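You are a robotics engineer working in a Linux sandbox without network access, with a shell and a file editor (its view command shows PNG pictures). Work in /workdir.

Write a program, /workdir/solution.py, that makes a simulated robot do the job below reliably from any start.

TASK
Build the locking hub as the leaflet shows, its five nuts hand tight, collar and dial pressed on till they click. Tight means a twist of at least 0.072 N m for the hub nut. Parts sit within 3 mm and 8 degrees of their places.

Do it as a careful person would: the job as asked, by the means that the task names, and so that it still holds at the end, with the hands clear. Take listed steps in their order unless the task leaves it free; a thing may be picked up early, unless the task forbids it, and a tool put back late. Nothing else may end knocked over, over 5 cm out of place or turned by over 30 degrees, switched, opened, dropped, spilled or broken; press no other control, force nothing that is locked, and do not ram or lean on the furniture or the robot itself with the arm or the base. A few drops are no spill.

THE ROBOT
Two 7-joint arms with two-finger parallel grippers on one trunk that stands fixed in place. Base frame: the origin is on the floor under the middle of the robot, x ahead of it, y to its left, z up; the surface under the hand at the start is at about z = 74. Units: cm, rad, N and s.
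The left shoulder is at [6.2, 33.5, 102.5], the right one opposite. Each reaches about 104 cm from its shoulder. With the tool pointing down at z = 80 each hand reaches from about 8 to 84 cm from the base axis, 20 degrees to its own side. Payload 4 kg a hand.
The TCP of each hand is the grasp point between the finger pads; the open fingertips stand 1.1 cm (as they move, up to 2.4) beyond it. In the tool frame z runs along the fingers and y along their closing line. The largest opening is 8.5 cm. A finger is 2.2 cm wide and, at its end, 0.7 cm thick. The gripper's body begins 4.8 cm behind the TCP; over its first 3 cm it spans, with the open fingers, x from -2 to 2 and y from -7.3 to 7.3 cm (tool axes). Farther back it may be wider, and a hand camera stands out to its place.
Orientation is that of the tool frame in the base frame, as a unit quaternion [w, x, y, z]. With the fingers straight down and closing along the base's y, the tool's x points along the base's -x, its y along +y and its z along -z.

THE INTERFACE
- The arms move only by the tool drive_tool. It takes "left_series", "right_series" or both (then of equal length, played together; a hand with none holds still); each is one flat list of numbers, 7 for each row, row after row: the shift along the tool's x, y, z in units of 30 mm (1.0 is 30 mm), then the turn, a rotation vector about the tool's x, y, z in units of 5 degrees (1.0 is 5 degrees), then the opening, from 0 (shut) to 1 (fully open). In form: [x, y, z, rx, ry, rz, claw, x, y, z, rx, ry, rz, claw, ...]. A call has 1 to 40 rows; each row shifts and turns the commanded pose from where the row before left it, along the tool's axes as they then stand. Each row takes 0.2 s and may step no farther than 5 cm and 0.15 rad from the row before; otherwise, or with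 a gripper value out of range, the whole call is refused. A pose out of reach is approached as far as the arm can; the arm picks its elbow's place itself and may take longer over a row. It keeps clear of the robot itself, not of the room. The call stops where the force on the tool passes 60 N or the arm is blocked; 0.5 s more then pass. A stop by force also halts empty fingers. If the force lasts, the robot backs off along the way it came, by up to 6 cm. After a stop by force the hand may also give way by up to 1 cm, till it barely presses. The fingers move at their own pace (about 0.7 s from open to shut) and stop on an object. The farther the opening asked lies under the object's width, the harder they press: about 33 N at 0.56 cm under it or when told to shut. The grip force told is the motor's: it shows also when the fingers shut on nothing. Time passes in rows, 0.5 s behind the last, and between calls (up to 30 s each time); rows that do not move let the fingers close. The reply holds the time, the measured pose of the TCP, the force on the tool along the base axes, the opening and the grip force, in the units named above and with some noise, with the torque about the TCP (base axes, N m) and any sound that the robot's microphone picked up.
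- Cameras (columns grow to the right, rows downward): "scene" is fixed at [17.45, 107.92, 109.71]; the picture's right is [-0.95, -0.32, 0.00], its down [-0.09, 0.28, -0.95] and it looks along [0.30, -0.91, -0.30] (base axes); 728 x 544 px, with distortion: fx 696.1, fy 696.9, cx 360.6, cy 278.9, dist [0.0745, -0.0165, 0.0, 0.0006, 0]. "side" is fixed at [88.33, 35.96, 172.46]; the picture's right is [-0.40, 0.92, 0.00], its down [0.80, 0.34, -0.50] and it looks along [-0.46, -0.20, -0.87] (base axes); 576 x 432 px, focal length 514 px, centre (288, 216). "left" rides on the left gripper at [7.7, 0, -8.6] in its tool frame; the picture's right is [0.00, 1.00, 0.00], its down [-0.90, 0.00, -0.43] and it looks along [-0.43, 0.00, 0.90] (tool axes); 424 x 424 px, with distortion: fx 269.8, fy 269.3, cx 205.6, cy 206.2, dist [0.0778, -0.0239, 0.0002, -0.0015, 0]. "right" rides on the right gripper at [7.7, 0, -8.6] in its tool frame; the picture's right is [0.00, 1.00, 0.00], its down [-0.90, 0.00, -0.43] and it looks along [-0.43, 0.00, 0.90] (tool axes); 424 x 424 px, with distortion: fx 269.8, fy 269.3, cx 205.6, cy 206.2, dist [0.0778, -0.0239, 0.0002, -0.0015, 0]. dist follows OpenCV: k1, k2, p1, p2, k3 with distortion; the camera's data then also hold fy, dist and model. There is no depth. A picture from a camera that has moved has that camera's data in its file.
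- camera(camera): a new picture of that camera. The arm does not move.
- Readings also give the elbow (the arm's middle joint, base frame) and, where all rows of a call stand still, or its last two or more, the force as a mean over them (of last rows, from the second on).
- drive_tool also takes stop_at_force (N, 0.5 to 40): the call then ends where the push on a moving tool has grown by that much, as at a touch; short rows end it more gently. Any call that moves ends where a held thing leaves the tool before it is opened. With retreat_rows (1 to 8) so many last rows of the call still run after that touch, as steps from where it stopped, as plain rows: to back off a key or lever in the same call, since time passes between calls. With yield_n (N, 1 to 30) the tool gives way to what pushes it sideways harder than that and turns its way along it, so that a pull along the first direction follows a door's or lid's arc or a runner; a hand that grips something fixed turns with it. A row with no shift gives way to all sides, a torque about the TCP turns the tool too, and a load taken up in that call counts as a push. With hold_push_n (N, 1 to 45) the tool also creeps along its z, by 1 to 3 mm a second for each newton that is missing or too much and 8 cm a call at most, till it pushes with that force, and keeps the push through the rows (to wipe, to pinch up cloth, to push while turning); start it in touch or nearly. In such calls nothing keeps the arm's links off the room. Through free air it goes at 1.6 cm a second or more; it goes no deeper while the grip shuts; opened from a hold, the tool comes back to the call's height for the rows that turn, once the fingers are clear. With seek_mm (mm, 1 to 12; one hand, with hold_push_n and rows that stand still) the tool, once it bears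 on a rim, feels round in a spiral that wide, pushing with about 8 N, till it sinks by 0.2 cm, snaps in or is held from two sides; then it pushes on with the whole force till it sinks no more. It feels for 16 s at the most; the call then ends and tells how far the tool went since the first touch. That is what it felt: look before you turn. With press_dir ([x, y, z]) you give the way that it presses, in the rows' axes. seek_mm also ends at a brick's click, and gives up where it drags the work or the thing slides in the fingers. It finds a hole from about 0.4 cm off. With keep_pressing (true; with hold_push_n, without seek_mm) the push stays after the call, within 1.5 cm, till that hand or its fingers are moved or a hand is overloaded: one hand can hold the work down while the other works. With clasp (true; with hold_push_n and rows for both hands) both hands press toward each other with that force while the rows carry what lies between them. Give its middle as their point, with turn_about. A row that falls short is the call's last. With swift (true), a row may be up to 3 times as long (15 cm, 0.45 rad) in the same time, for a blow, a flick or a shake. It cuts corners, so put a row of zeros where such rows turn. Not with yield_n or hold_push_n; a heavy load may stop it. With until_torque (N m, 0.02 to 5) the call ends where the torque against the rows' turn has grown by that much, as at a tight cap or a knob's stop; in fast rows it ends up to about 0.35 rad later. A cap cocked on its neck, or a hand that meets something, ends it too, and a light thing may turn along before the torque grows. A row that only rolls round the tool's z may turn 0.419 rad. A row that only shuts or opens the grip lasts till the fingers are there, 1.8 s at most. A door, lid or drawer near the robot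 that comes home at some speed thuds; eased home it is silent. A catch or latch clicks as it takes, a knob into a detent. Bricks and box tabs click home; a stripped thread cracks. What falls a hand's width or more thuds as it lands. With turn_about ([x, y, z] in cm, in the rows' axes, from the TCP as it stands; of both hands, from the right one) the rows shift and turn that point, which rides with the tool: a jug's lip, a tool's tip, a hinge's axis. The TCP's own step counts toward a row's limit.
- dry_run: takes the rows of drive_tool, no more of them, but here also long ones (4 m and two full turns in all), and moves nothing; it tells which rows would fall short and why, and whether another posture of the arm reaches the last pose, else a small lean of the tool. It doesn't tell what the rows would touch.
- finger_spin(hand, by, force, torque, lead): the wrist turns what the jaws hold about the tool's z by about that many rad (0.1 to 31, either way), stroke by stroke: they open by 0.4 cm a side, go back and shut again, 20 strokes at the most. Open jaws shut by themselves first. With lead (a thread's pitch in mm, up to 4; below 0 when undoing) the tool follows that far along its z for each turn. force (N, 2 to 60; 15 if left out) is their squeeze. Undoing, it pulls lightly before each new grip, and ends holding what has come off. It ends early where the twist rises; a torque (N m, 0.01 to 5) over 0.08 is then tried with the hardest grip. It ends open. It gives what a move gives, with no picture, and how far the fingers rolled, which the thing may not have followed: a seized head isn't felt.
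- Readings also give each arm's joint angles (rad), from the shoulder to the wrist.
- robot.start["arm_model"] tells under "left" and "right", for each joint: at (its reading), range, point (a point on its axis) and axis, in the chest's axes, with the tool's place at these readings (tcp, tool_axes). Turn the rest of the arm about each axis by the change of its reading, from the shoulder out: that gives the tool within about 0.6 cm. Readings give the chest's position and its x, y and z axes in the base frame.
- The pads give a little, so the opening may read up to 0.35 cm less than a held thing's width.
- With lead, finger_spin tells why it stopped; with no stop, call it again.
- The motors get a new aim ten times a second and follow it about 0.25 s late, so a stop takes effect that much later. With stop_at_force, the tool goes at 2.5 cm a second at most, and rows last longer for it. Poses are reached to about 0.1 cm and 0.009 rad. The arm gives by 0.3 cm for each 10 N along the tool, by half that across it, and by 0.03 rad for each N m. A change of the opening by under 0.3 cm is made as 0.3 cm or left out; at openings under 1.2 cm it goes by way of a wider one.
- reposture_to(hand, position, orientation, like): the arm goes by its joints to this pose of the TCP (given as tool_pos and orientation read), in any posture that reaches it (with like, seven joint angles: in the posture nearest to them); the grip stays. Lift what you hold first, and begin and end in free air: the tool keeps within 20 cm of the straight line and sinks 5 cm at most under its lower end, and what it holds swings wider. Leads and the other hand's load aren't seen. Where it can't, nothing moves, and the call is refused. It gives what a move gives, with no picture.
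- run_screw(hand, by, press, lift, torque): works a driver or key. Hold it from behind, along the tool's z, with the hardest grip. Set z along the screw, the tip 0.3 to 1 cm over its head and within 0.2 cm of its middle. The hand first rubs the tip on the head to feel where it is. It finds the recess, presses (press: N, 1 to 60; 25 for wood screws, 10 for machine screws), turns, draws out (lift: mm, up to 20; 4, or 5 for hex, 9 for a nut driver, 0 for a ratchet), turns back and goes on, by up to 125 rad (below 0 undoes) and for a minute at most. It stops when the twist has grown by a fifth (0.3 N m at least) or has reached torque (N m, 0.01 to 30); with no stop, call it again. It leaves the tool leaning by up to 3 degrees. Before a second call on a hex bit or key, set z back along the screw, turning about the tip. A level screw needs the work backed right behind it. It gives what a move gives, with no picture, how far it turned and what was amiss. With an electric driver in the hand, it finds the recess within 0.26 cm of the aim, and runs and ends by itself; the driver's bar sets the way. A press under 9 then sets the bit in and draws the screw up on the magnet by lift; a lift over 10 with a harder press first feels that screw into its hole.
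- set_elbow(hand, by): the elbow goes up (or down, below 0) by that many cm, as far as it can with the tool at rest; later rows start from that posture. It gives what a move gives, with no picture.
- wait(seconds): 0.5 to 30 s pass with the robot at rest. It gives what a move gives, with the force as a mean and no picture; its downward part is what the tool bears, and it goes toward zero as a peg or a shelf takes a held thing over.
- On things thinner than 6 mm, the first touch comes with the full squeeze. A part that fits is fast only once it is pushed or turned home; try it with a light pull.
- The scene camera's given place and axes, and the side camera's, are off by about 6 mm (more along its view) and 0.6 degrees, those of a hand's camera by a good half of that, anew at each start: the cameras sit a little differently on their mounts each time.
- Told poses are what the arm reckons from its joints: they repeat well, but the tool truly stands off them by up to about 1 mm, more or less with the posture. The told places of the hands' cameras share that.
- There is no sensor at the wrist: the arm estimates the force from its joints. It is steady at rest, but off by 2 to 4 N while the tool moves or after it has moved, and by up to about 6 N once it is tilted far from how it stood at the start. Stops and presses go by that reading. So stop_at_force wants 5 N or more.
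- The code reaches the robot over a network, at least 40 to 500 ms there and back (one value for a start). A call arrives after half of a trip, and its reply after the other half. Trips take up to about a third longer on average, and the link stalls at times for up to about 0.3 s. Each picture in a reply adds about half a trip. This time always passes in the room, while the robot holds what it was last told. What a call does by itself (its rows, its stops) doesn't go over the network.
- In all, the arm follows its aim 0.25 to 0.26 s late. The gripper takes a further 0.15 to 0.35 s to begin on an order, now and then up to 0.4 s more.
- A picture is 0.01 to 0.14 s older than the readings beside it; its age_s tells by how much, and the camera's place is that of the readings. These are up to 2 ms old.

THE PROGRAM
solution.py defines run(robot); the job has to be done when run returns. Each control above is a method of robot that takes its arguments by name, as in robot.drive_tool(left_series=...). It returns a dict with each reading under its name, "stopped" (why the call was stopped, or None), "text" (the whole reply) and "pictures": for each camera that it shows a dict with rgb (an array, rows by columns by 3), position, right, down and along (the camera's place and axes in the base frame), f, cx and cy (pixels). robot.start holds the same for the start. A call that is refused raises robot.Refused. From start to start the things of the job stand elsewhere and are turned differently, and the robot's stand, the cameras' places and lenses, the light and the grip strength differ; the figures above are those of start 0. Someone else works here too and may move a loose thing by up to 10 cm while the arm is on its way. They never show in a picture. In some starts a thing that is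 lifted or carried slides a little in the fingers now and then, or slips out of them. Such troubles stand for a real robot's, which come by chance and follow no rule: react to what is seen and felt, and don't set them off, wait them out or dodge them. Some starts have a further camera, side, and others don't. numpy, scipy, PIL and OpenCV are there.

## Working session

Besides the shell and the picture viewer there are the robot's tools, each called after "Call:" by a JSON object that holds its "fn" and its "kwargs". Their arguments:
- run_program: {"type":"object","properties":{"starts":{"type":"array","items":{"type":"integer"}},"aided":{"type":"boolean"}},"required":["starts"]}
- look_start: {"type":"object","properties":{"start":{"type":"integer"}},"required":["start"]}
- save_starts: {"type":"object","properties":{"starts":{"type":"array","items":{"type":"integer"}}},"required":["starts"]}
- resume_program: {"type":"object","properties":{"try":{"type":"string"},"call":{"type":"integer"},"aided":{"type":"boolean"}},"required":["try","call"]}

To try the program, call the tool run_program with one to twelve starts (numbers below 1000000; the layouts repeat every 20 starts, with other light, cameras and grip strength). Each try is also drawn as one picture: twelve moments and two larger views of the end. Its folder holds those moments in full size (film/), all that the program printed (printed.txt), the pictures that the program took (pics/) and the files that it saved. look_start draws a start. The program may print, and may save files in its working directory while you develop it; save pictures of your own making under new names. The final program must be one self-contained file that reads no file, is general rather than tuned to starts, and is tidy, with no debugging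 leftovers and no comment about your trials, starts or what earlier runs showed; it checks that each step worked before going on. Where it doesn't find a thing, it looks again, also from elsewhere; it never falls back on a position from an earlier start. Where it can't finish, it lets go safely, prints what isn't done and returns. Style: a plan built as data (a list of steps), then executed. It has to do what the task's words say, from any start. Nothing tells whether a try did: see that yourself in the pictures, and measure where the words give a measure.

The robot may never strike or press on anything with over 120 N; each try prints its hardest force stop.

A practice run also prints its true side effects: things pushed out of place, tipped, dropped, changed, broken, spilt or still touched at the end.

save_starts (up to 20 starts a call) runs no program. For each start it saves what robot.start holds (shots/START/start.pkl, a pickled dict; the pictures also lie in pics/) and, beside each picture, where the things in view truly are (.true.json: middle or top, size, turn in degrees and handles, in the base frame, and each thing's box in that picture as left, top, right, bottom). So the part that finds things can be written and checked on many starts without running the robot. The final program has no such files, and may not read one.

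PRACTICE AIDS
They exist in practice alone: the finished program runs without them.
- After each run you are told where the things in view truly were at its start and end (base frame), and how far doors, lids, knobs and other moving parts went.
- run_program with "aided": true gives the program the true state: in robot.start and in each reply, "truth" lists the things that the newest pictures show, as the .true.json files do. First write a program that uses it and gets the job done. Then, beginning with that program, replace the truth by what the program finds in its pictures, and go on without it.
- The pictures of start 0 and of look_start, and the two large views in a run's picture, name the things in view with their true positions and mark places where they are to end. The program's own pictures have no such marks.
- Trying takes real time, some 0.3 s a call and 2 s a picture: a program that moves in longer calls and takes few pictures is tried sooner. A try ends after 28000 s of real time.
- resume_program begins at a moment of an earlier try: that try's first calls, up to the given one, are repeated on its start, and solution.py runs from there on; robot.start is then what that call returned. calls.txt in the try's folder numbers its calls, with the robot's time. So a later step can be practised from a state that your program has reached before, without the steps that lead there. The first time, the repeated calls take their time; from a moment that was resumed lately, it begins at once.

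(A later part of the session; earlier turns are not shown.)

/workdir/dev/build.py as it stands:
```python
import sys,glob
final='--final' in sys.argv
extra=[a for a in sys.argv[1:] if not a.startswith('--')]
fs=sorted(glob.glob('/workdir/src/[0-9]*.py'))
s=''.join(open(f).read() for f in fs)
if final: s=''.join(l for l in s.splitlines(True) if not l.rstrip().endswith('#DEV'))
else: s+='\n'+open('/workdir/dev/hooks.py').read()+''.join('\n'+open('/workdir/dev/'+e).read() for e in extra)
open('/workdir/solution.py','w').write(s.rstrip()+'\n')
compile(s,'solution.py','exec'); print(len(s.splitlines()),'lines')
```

```bash
cd /workdir && cat src/30_vision.py src/35_search.py; cat dev/hooks.py
```

```text
# ----------------------------------------------------------------------------- pictures

# log(green / red) and log(green / blue), less the mat's
COLOURS = {"mat": (0.0, 0.0), "grey": (-0.21, -0.12), "brass": (-0.40, 0.38), "wood": (-0.48, 0.2),
           "copper": (-0.71, 0.36), "red": (-1.0, -0.08)}
NOT_MAT = tuple(COLOURS)[1:]


class Picture:
    """A hand camera's picture, taken with the TCP at `tool_place` and the fingers `gap` apart.
    `mount` is that hand's correction of the camera's nominal pose."""

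    def __init__(self, shot, tool_place, gap, mount):
        self.rgb = np.asarray(shot["rgb"], np.float32)
        self.soft = cv2.GaussianBlur(self.rgb, (0, 0), 0.7)
        told = np.stack([shot["right"], shot["down"], shot["along"]], 1)
        self.told_axes = Rotation.from_matrix(told).as_matrix()
        self.focal = np.array([shot["f"], shot.get("fy", shot["f"])], float)
        self.centre = np.array([shot["cx"], shot["cy"]], float)
        self.dist = np.array(shot.get("dist", np.zeros(5)), float)
        self.mount = mount
        self.tool_axes = self.told_axes @ CAMERA_AXES.T
        self.tool_place = np.array(tool_place, float)
        self.told_place = self.tool_place + self.tool_axes @ CAMERA_PLACE
        self.clear = np.full(self.rgb.shape[:2], 255, np.uint8)
        corners = np.array([list(itertools.product(*box)) for box in hand_boxes(gap)])
        self.cover(corners @ self.tool_axes.T + self.tool_place, 5 if mount.any() else 35)
        self.past_hand, self.labels, self.screens = self.clear, {}, []

    def camera(self, mount=None):
        mount = self.mount if mount is None else mount
        return self.told_place + self.told_axes @ mount[:3], self.told_axes @ turn(mount[3:])

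    def project(self, points, mount=None):
        place, axes = self.camera(mount)
        seen = (points - place) @ axes
        depth = np.maximum(seen[..., 2], 0.5)
        x, y = np.clip(seen[..., 0] / depth, -1.3, 1.3), np.clip(seen[..., 1] / depth, -1.3, 1.3)
        k1, k2, p1, p2, k3 = self.dist
        r2 = x * x + y * y
        radial = 1 + r2 * (k1 + r2 * (k2 + r2 * k3))
        u = x * radial + 2 * p1 * x * y + p2 * (r2 + 2 * x * x)
        v = y * radial + p1 * (r2 + 2 * y * y) + 2 * p2 * x * y
        return np.stack([u, v], -1) * self.focal + self.centre

    def cover(self, hulls, margin):
        """Takes the pixels that these convex bodies cover out of use."""
        mask = np.full(self.rgb.shape[:2], 255, np.uint8)
        for hull in hulls:
            cv2.fillConvexPoly(mask, cv2.convexHull(np.round(self.project(hull)).astype(np.int32)), 0)
        self.clear = self.clear & cv2.erode(mask, np.ones((margin, margin), np.uint8))

    def without(self, solids, pose, margin=5):
        rest = copy.copy(self)
        rest.cover([to_world(pose, solid.hull()) for solid in solids], margin)
        return rest

    def behind(self, solids, pose):
        """The same picture, in which edges that these solids hide are not looked for."""
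        rest = copy.copy(self)
        rest.screens = [(solids, pose)]
        return rest

    def within(self, pose):
        """The same picture, for things whose poses are given within another pose."""
        rest = copy.copy(self)
        rest.told_place, rest.told_axes = to_local(pose, self.told_place), axes_of(pose).T @ self.told_axes
        return rest

    def tint(self, *kinds):
        """1 where a pixel's colour is of one of these kinds, else 0."""
        if not self.labels:
            level = np.log(cv2.GaussianBlur(self.rgb, (0, 0), 1.0) + 12)
            chroma = level[..., 1:2] - level[..., [0, 2]]
            some = chroma[self.past_hand > 0][::7]
            mat = np.median(some[some[:, 0] >= np.percentile(some[:, 0], 80)], 0)
            for _ in range(3):
                mat = np.median(some[np.linalg.norm(some - mat, axis=1) < 0.1], 0)
            nearest = np.argmin([np.linalg.norm(chroma - mat - colour, axis=-1) for colour in COLOURS.values()], 0)
            self.labels.update({kind: nearest == k for k, kind in enumerate(COLOURS)})
        return np.any([self.labels[kind] for kind in kinds], 0).astype(np.float32)

    def sample(self, image, pixels, mode=cv2.INTER_LINEAR):
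        flat = pixels.reshape(-1, 2).astype(np.float32)
        grid = np.pad(flat, ((0, 1024 - len(flat) % 1024), (0, 0))).reshape(-1, 1024, 2)
        values = cv2.remap(image, grid, None, mode).reshape(-1, *image.shape[2:])
        return values[:len(flat)].reshape(*pixels.shape[:-1], *image.shape[2:])

    def shows(self, pixels):
        inside = ((pixels > 4) & (pixels < np.array(self.rgb.shape[1::-1]) - 5)).all(-1)
        return inside & (self.sample(self.clear, pixels, cv2.INTER_NEAREST) > 0)

    def edges(self, solids, pose, pitch=2.0):
        """The model's edge points that are in view, with their pixels and normals in the picture."""
        eye = to_local(pose, self.camera()[0])
        spacing = pitch * length(eye) / self.focal[0]
        pieces = [piece for solid in solids for piece in solid.outline(eye, spacing)]
        points, along = (np.concatenate(column) for column in zip(*pieces))
        places = to_world(pose, points)
        pixels = self.project(places)
        keep = self.shows(pixels)
        for screen, frame in [(solids, pose)] + self.screens:
            local, eye = to_local(frame, places), to_local(frame, self.camera()[0])
            for solid in screen:
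                keep &= ~solid.hides(local, eye)
        points, pixels = points[keep], pixels[keep]
        run = self.project(to_world(pose, points + 0.01 * along[keep])) - pixels
        normals = run[:, ::-1] * [1, -1] / (np.hypot(*run.T)[:, None] + 1e-9)
        return points, pixels, normals

    def contrast(self, pixels, normals):
        """Colour change across an edge, per pixel and relative to the brightness there."""
        one, other = (self.sample(self.soft, pixels + side * 0.6 * normals) for side in (-1, 1))
        return np.linalg.norm(one - other, axis=-1) / (1.2 * ((one + other).mean(-1) / 2 + 40))

    def match(self, solids, pose, reach):
        """For each model edge point, the picture's edge within `reach` pixels, and its weight."""
        points, pixels, normals = self.edges(solids, pose)
        steps = np.arange(-reach - 0.5, reach + 0.51, 0.5)
        profile = self.contrast(pixels[:, None] + steps[:, None] * normals[:, None], normals[:, None])
        before, middle, after = profile[:, :-2], profile[:, 1:-1], profile[:, 2:]
        peaks = (middle >= before) & (middle > after)
        merit = peaks * np.sqrt(middle) * np.exp(-0.7 * (steps[1:-1] / reach) ** 2)
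        best = np.arange(len(points)), merit.argmax(1)
        bend = np.minimum((before - 2 * middle + after)[best], -1e-6)
        offset = steps[1:-1][best[1]] + np.clip(0.25 * (before - after)[best] / bend, -0.3, 0.3)
        weight = peaks[best] * np.clip((middle[best] - 0.03) / 0.12, 0, 1)
        return points, pixels + offset[:, None] * normals, normals, weight


def scan(picture, solids, pose, span, step, yaws=(0.0,), count=1):
    """The `count` distinct shifts and turns of a pose that lay the model's edges best on the picture's."""
    line = np.arange(-span, span + step / 2, step)
    shifts = with_z(np.stack(np.meshgrid(line, line), -1).reshape(-1, 2), 0.0)
    scores = np.zeros((len(yaws), len(shifts)))
    for k, yaw in enumerate(yaws):
        turned = spun(pose, yaw)
        points, _, normals = picture.edges(solids, turned, pitch=4.0)
        if len(points) >= 8:
            contrast = picture.contrast(picture.project(to_world(turned, points) + shifts[:, None]), normals)
            scores[k] = (contrast / (contrast + 0.12)).mean(1)
    found = []
    for _ in range(count):
        k, best = np.unravel_index(scores.argmax(), scores.shape)
        found.append(spun(pose, yaws[k]) + np.r_[shifts[best], 0, 0, 0])
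        scores[:, np.linalg.norm(shifts - shifts[best], axis=1) < 3 * step] = -1.0
    return found


def fit(pictures, solids, pose, spread, mount_spread=None, reaches=(4.0, 2.5, 1.5, 1.5)):
    """Fits a pose to the edges in the pictures. `spread` tells how far each of its six numbers may
    be off (0: fixed). With `mount_spread` the camera's mount is fitted too, in place.
    Returns the pose and the share of the model's edges that were found where they belong."""
    mount = pictures[0].mount
    spread = np.r_[spread, np.zeros(6) if mount_spread is None else mount_spread]
    free = np.flatnonzero(spread)
    prior = np.r_[pose, np.zeros(6)]
    state = np.r_[pose, mount]
    share = 0.0
    for reach in reaches:
        matches = [picture.match(solids, state[:6], reach) for picture in pictures]
        weight = np.concatenate([match[3] for match in matches])
        if len(weight) < 12:
            return state[:6], 0.0

        def misses(x):
            return np.concatenate([((picture.project(to_world(x[:6], points), x[6:]) - found) * normals).sum(1)
                                   for picture, (points, found, normals, _) in zip(pictures, matches)])

        miss = misses(state)
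        slopes = np.stack([(misses(state + 1e-4 * np.eye(12)[k]) - miss) / 1e-4 for k in free], 1)
        change = np.zeros(len(free))
        for _ in range(6):
            robust = 0.3 * weight / (1 + ((miss + slopes @ change) / (0.3 * reach)) ** 2)
            normal = slopes.T @ (slopes * robust[:, None]) + np.diag(spread[free] ** -2.0)
            change = -np.linalg.solve(normal, slopes.T @ (robust * miss) + (state - prior)[free] / spread[free] ** 2)
        state[free] += change
        if mount_spread is not None:
            mount[:] = state[6:]
        share = float(np.mean(np.minimum(3 * weight, 1) * (np.abs(miss + slopes @ change) < 0.9)))
    return state[:6], share


# ----------------------------------------------------------------------------- finding things

CELL = 0.25
GRID = np.stack(np.meshgrid(np.arange(12.0, 92.0, CELL), np.arange(-68.0, 68.0, CELL), indexing="ij"), -1)


def cells(points):
    """The row and column of each point in a top view."""
    return np.clip(np.round((points[:, :2] - GRID[0, 0]) / CELL).astype(int), 0, np.array(GRID.shape[:2]) - 1)


def masked(pictures, things):
    for thing in things:
        pictures = [picture.without(thing.solids, thing.pose) for picture in pictures]
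    return pictures


def top_view(pictures, z, colours):
    """The share of the pictures that show these colours on a level plane z over the table, nearer
    ones counting more; NaN where none shows the plane."""
    plane = with_z(GRID, TABLE + z).astype(np.float32)
    total, count = np.zeros((2, *GRID.shape[:2]), np.float32)
    for picture in pictures:
        pixels = picture.project(plane)
        weight = picture.shows(pixels) * (np.square(plane - picture.camera()[0]).sum(-1) / 1e3) ** -2
        total += weight * picture.sample(picture.tint(*colours), pixels)
        count += weight
    return np.where(count > 0, total / np.maximum(count, 1e-9), np.nan)


def patches(mask):
    """The connected patches of a top view, as arrays of points, the largest first."""
    count, labels = cv2.connectedComponents(mask.astype(np.uint8))
    return sorted((GRID[labels == k].astype(np.float32) for k in range(1, count)), key=len, reverse=True)


def ring_mean(view, inner, outer, least=0.6):
    """For each cell, the view's mean between two radii around it; NaN where too little is seen."""
    line = np.arange(-round(outer / CELL), round(outer / CELL) + 1) * CELL
    radius = np.hypot(*np.meshgrid(line, line))
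    kernel = ((radius >= inner) & (radius <= outer)).astype(np.float32)
    total, seen = (cv2.filter2D(image, -1, kernel / kernel.sum(), borderType=cv2.BORDER_CONSTANT)
                   for image in (np.nan_to_num(view), np.isfinite(view).astype(np.float32)))
    return np.where(seen > least, total / np.maximum(seen, least), np.nan)


def peaks(score, least, apart, most):
    score = np.nan_to_num(score, nan=-1.0)
    for _ in range(most):
        best = np.unravel_index(score.argmax(), score.shape)
        if score[best] < least:
            return
        yield GRID[best], score[best]
        score[np.linalg.norm(GRID - GRID[best], axis=-1) < apart] = -1.0


def best_views(pictures, solids, pose, count):
    """The pictures that show most of a model's edges."""
    ranked = sorted(((len(picture.edges(solids, pose, 4.0)[0]), k) for k, picture in enumerate(pictures)), reverse=True)
    return [pictures[k] for points, k in ranked[:count] if points >= max(8, ranked[0][0] / 2)]


def search_hub(pictures):
    view = top_view(pictures, 1.0, NOT_MAT)
    score = ring_mean(view, 0.0, 8.0) - 0.5 * ring_mean(view, 11.0, 13.5)
    found = []
    for xy, _ in peaks(score, 0.6, 6.0, 6):
        pose = make_pose(xy)
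        picture = best_views(pictures, HUB, pose, 1)[0]
        pose, = scan(picture, [solid for solid in HUB[1:] if not solid.at.any()], pose, 4.0, 0.25)
        pose, = scan(picture, HUB, pose, 0.5, 0.25, np.arange(-math.pi, math.pi, 0.05))
        found.append(fit([picture], HUB, pose, [1, 1, 0.5, 0, 0, 0.1]))
    pose, share = max(found, key=lambda each: each[1], default=(None, 0.0))
    return make_pose(pose[:2], TABLE, pose[5]) if share > 0.5 else None


def search_leaflet(pictures, hub):
    """The stand's bottom edge is the longest side of the largest patch behind the hub that faces the robot."""
    behind = (GRID[..., 0] > hub[0] + 5) & (np.abs(GRID[..., 1] - hub[1]) < 42)
    covered = behind & (top_view(pictures, 0.0, NOT_MAT) > 0.6)
    covered = cv2.morphologyEx(covered.astype(np.uint8), cv2.MORPH_OPEN, np.ones((13, 13), np.uint8))
    for patch in patches(covered)[:1]:
        corners = cv2.approxPolyDP(cv2.convexHull(patch), 0.8, True)[:, 0]
        sides = [(b[1] - a[1], a, b) for b, a in zip(corners, np.roll(corners, -1, 0))]
        _, a, b = max(sides, key=lambda side: side[0] - 0.5 * (side[1][0] + side[2][0]))
        if length(b - a) > 20:
            pose = make_pose((a + b) / 2, TABLE, math.atan2(a[0] - b[0], b[1] - a[1]))
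            return Thing(leaflet_stand(length(b - a) / 2 + 1.0), pose)
    return None


def locate(part, pictures, guess, span, spread=(0.5, 0.5, 0.08, 0.0, 0.0)):
    """The pose of a part within `span` of a guess, and the share of its edges that bear it out."""
    fits = [(guess, 0.0)]
    yaws = np.arange(-part.period / 2, part.period / 2 + 0.01, 0.08)
    for picture in best_views(pictures, part.solids, guess, 2):
        starts = scan(picture, part.solids, guess, span, 0.08, yaws, 3) + scan(picture, part.solids, guess, 0, 1, yaws)
        fits += [fit([picture], part.solids, start, [*spread, 0.2 * bool(part.period)], reaches=(2.5, 1.5, 1.5))
                 for start in starts]
    return max(fits, key=lambda each: each[1])


def search_rack(pictures, posts, last):
    """The wooden rack and the parts on these of its posts. It is turned as it was at its `last` pose,
    or else the way in which the parts are seen best."""
    for patch in patches(top_view(pictures, 1.6, ("wood", "brass", "copper")) > 0.5):
        middle, sides, angle = cv2.minAreaRect(patch)
        if 15 < max(sides) < 22 and 10 < min(sides) < 16:
            pose = make_pose(middle, TABLE, math.radians(angle) + (sides[0] < sides[1]) * math.pi / 2)
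            picture = best_views(pictures, RACK, pose, 1)[0]
            pose, = scan(picture, RACK[:1], pose, 0.8, 0.16, np.arange(-0.06, 0.07, 0.03))
            pose, _ = fit([picture], RACK[:1], pose, [1, 1, 0, 0, 0, 0.1])
            ways = []
            for rack in (pose, spun(pose, math.pi)):
                if last is None or abs(wrap(rack[5] - last[5])) <= math.pi / 2:
                    ways.append([Thing(RACK, rack)])
                    for post, part in posts.items():
                        at, share = locate(part, pictures, compose(rack, make_pose(post, RACK_TOP)), 0.32)
                        ways[-1].append(Thing(part.solids, at, part, (1 + share) / 2, post))
            dbg('rack', *[np.array([thing.trust for thing in way]) for way in ways])  #DEV
            return [thing for thing in max(ways, key=lambda way: sum(thing.trust for thing in way)) if thing.trust > 0.68]
    return []


def search_part(part, pictures, most, mat):
    """Up to `most` parts of one kind that stand on the mat, of which `mat` is the outline in a top view."""
    inner, outer, z = part.face
    view = top_view(pictures, z, part.colours)
    score = ring_mean(view, inner, outer) - ring_mean(view, outer + 0.4, outer + 1.0, 0.3)
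    if inner:
        score -= 0.5 * np.nan_to_num(ring_mean(view, 0.0, inner - 0.5))
    found = []
    for xy, likeness in peaks(score * mat, 0.3, outer + 0.8, most + 3):
        pose, share = locate(part, pictures, make_pose(xy), 0.4 + 0.15 * outer)
        dbg("?", part.name, xy, likeness, pose, share)  #DEV
        if share > 0.45:
            found.append(Thing(part.solids, pose, part, (2 * likeness + share) / 3))
    return sorted(found, key=lambda thing: -thing.trust)[:most]


import pickle as _pickle, os as _os
_N=[0]; _CALLS=[0]; _T=[0.0]
np.set_printoptions(suppress=True,linewidth=250,precision=3,legacy='1.25')
_LOG=open('motion.txt','a')
def log(h,options):
    r=h.reply; _CALLS[0]+=1; _T[0]=r['t']
    print('c%d t%.1f'%(_CALLS[0],r['t']),h.name[0],'pose',h.pose,'err',h.pose-getattr(h,'goal',h.pose),'gap',h.gap,'F',r.get(h.name+'_wrist_force'),r.get(h.name+'_grip_force'),'q',r[h.name+'_joint angles'],options,'|',said(r),file=_LOG,flush=True)
def keep(h,reply):
    _CALLS[0]+=1
    shot=dict(reply['pictures'][h.name]); T=reply.get('truth')
    _pickle.dump(dict(pictures={h.name:shot},hand=h.name,pose=h.pose.copy(),gap=h.gap,mount=h.mount.copy(),t=h.reply['t'],truth=T,hub=h.hub,part=h.part and h.part.name,held=h.held,call=_CALLS[0]),open('p%03d.pkl'%_N[0],'wb'))
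    print('c%d   pic'%_CALLS[0],_N[0],file=_LOG,flush=True); _N[0]+=1
    if T and h.part:
        for t in T:
            if t['name']==h.part.name and length(np.array(t['centre'])-h.pose[:3])<8:
                print('# true in hand',to_local(h.pose,np.array(t['centre']))-[0,0,h.part.height/2],'tilt',t.get('tilt'),'yaw',round(wrap(np.radians(t['yaw'])-h.pose[5]),3),file=_LOG,flush=True)
def dbg(*a):
    print('# [%d]'%(_N[0]-1),*[np.round(x,3) if isinstance(x,(np.ndarray,float,np.floating)) else str(x).replace('array','').replace('  ',' ') for x in a],file=_LOG,flush=True)
def said(r): return ' '.join(l for l in r['text'].split('\n') if not l.startswith(('left_','right_','left j','right j','chest','t:','truth')))[:300]
def stamp(job,step,trouble=None):
    print('## call',_CALLS[0],'t',_T[0],step.title,'TROUBLE %s'%trouble if trouble else '',file=_LOG,flush=True)
    if not trouble:
        idx=lambda st:PLAN.index(st)
        b=job.bench
        S=dict(step=idx(step),calls=_CALLS[0],surveys=job.surveys,hand=job.hands.index(job.hand),hands=[(h.mount,h.hub,h.sounds,h.opening) for h in job.hands],
               bench=b and dict(hub=b.hub.pose,built=[idx(s) for s in b.built],others=[(t.part and t.part.name,t.pose,t.trust,t.post,None if t.part else 'rack' if t.solids is RACK else t.solids[0].corners[0,1]) for t in b.others],posts=list(b.posts),rack=b.rack_pose,bare=np.packbits(b.bare)))
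        _pickle.dump(S,open('state%04d.pkl'%_CALLS[0],'wb'))
def resume(job,left):
    f='/workdir/dev/resume.txt'
    if job.hands[0].robot.start['t']<1 or not _os.path.exists(f): return left
    S=_pickle.load(open(open(f).read().strip(),'rb')); _CALLS[0]=S['calls']; job.surveys=S['surveys']; job.hand=job.hands[S['hand']]
    for h,(m,hub,aim,o) in zip(job.hands,S['hands']): h.mount,h.hub,h.sounds,h.opening=m,hub,aim,o
    B=S['bench']; b=job.bench=Bench(B['hub']); P={p.name:p for p in STOCK}
    for k in B['built']: b.build(PLAN[k])
    for n,pose,tr,post,x in B['others']:
        t=Thing(P[n].solids,pose,P[n],tr,post) if n else Thing(RACK,pose) if isinstance(x,str) else Thing(leaflet_stand(x),pose)
        if not n and not isinstance(x,str): b.leaflet=t
        b.others.append(t)
    b.posts={k:v for k,v in b.posts.items() if k in B['posts']}; b.rack_pose=B['rack']; b.bare=np.unpackbits(B['bare'])[:GRID[...,0].size].reshape(GRID.shape[:2])>0
    return PLAN[S['step']:]
```

```bash
cd /workdir && python dev/build.py && cat dev/tr.py dev/st.py dev/v.py; ls dev; cat dev/resume.txt 2>/dev/null; ls start0/pics
```

```text
1251 lines
import sys,re
def short(l):
    l=re.sub(r'\s+',' ',l.strip()).replace('[ ','[').replace(' ]',']')
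    l=l.replace("the force on the tool changed by as much as was asked; the commanded pose now lies on the row's line, as far along as the tool got",'touch').replace("; the commanded pose is now the measured one",'').replace("(1 is at the shoulder)",'').replace("out of reach, approached as far as the arm can",'OOR')
    if '-q' not in sys.argv: l=re.sub(r' q \[[^\]]*\]','',l)
    return l[:260]
if __name__=='__main__':
    L=open(f'/workdir/runs/{sys.argv[1]}/motion.txt').read().splitlines(); n=int(sys.argv[2]); which=[int(a) for a in sys.argv[3:] if a.isdigit()]
    T=[k for k,l in enumerate(L) if 'TROUBLE' in l]
    for j,k in enumerate(T):
        if which and j not in which: continue
        print('-----',sys.argv[1],j)
        for l in [l for l in L[:k+1] if ' pic ' not in l and '] ? ' not in l][-n-1:]: print(short(l))
import sys,re,glob,numpy as np
from collections import defaultdict
np.set_printoptions(suppress=True,linewidth=200,precision=2)
S=defaultdict(list)
def vec(s): return np.array(s.split(),float)
for f in sorted(sum([glob.glob(f'/workdir/runs/{a}*/motion.txt') for a in sys.argv[1:]],[])):
    step=''; run=f.split('/')[-2]; prev=None
    for l in open(f):
        if l.startswith('## '): step=re.search(r't [\d.]+ (\w+ ?\w*)',l).group(1).replace(' onto','').replace(' tight','').replace(' pressed',''); prev=None; continue
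        m=re.match(r'# \[(\d+)\] (held|seated|seen|lowered|miss|touch|hub now|spin)[a-z ]*\[([^\]]*)\](?: \[[^\]]*\])? ?([\d.]+)?',l)
        if m:
            v=vec(m.group(3)); sh=float(m.group(4) or 0); S[m.group(2),step].append((*v,sh))
            if m.group(2)=='held':
                if prev is not None and (np.abs(v-prev)[:3].max()>.07 or np.abs(v-prev)[3:].max()>.03): print('jump',run,m.group(1),step,v-prev,sh)
                prev=v
        if 'seek_mm' in l: print('seek',run,step,l.split('|')[1][:110].strip())
for k in sorted(S):
    a=np.array(S[k])
    if k[0]=='seen': print(k,len(a),'share',np.percentile(a[:,6],[0,10,50]))
    elif k[0] not in('miss','hub now','spin'): print(k,len(a),'min',a.min(0)[:5],'max',a.max(0)[:5],'share',np.percentile(a[:,6],[0,10,50]))
import sys
from load import *
P={p.name:p for p in STOCK}
d='/workdir/runs/'+sys.argv[1]; ims=[]; s=float(sys.argv[2]); crop=int(sys.argv[3]); cols=int(sys.argv[4])
for k in sys.argv[5:]:
    if ':' in k: dd,k=k.split(':'); d='/workdir/runs/'+dd
    f=f'{d}/p{int(k):03d}.pkl'; r=pickle.load(open(f,'rb')); p=getpic(f); items=[]
    if r.get('part') and r['held'] is not None:
        part=P[r['part']]; pose,sh=fit([p],part.solids,compose(r['pose'],r['held']),[.2,.2,.05,.03,.03,.1*bool(part.period)]); items=[(part.solids,pose)]
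    im=draw(p,items,int(s) if s>=1 else 1)
    if crop:
        c=p.project(to_world(r['pose'],[0,0,-3.5]) if not items else pose[:3])*s
        im=cv2.getRectSubPix(im,(crop,crop),(float(c[0]),float(c[1])))
    if s<1: im=cv2.resize(im,None,fx=s,fy=s,interpolation=cv2.INTER_AREA)
    cv2.putText(im,k,(3,14),0,0.5,(0,255,255),1); ims.append(im)
cv2.imwrite('a.png',mont(ims,cols))
a.png
b.png
ba0.py
build.py
c.png
d.png
data.py
dims.py
dims2.py
dims3.py
e1.py
e10.py
e11.py
e2.py
e3.py
e4.py
e5.py
e6.py
e7.py
e8.py
e9.py
geo.py
hooks.py
hubfit0.pkl
hubfit1.pkl
lib0.py
lib1.py
load.py
mont.py
st.py
t1.py
t10.py
t2.py
t3.py
t4.py
t5.py
t6.py
t7.py
t8.py
t9.py
tr.py
truth.py
up.py
v.py
000_left.json
000_left.png
000_right.json
000_right.png
000_scene.json
000_scene.png
000_side.json
000_side.png
```

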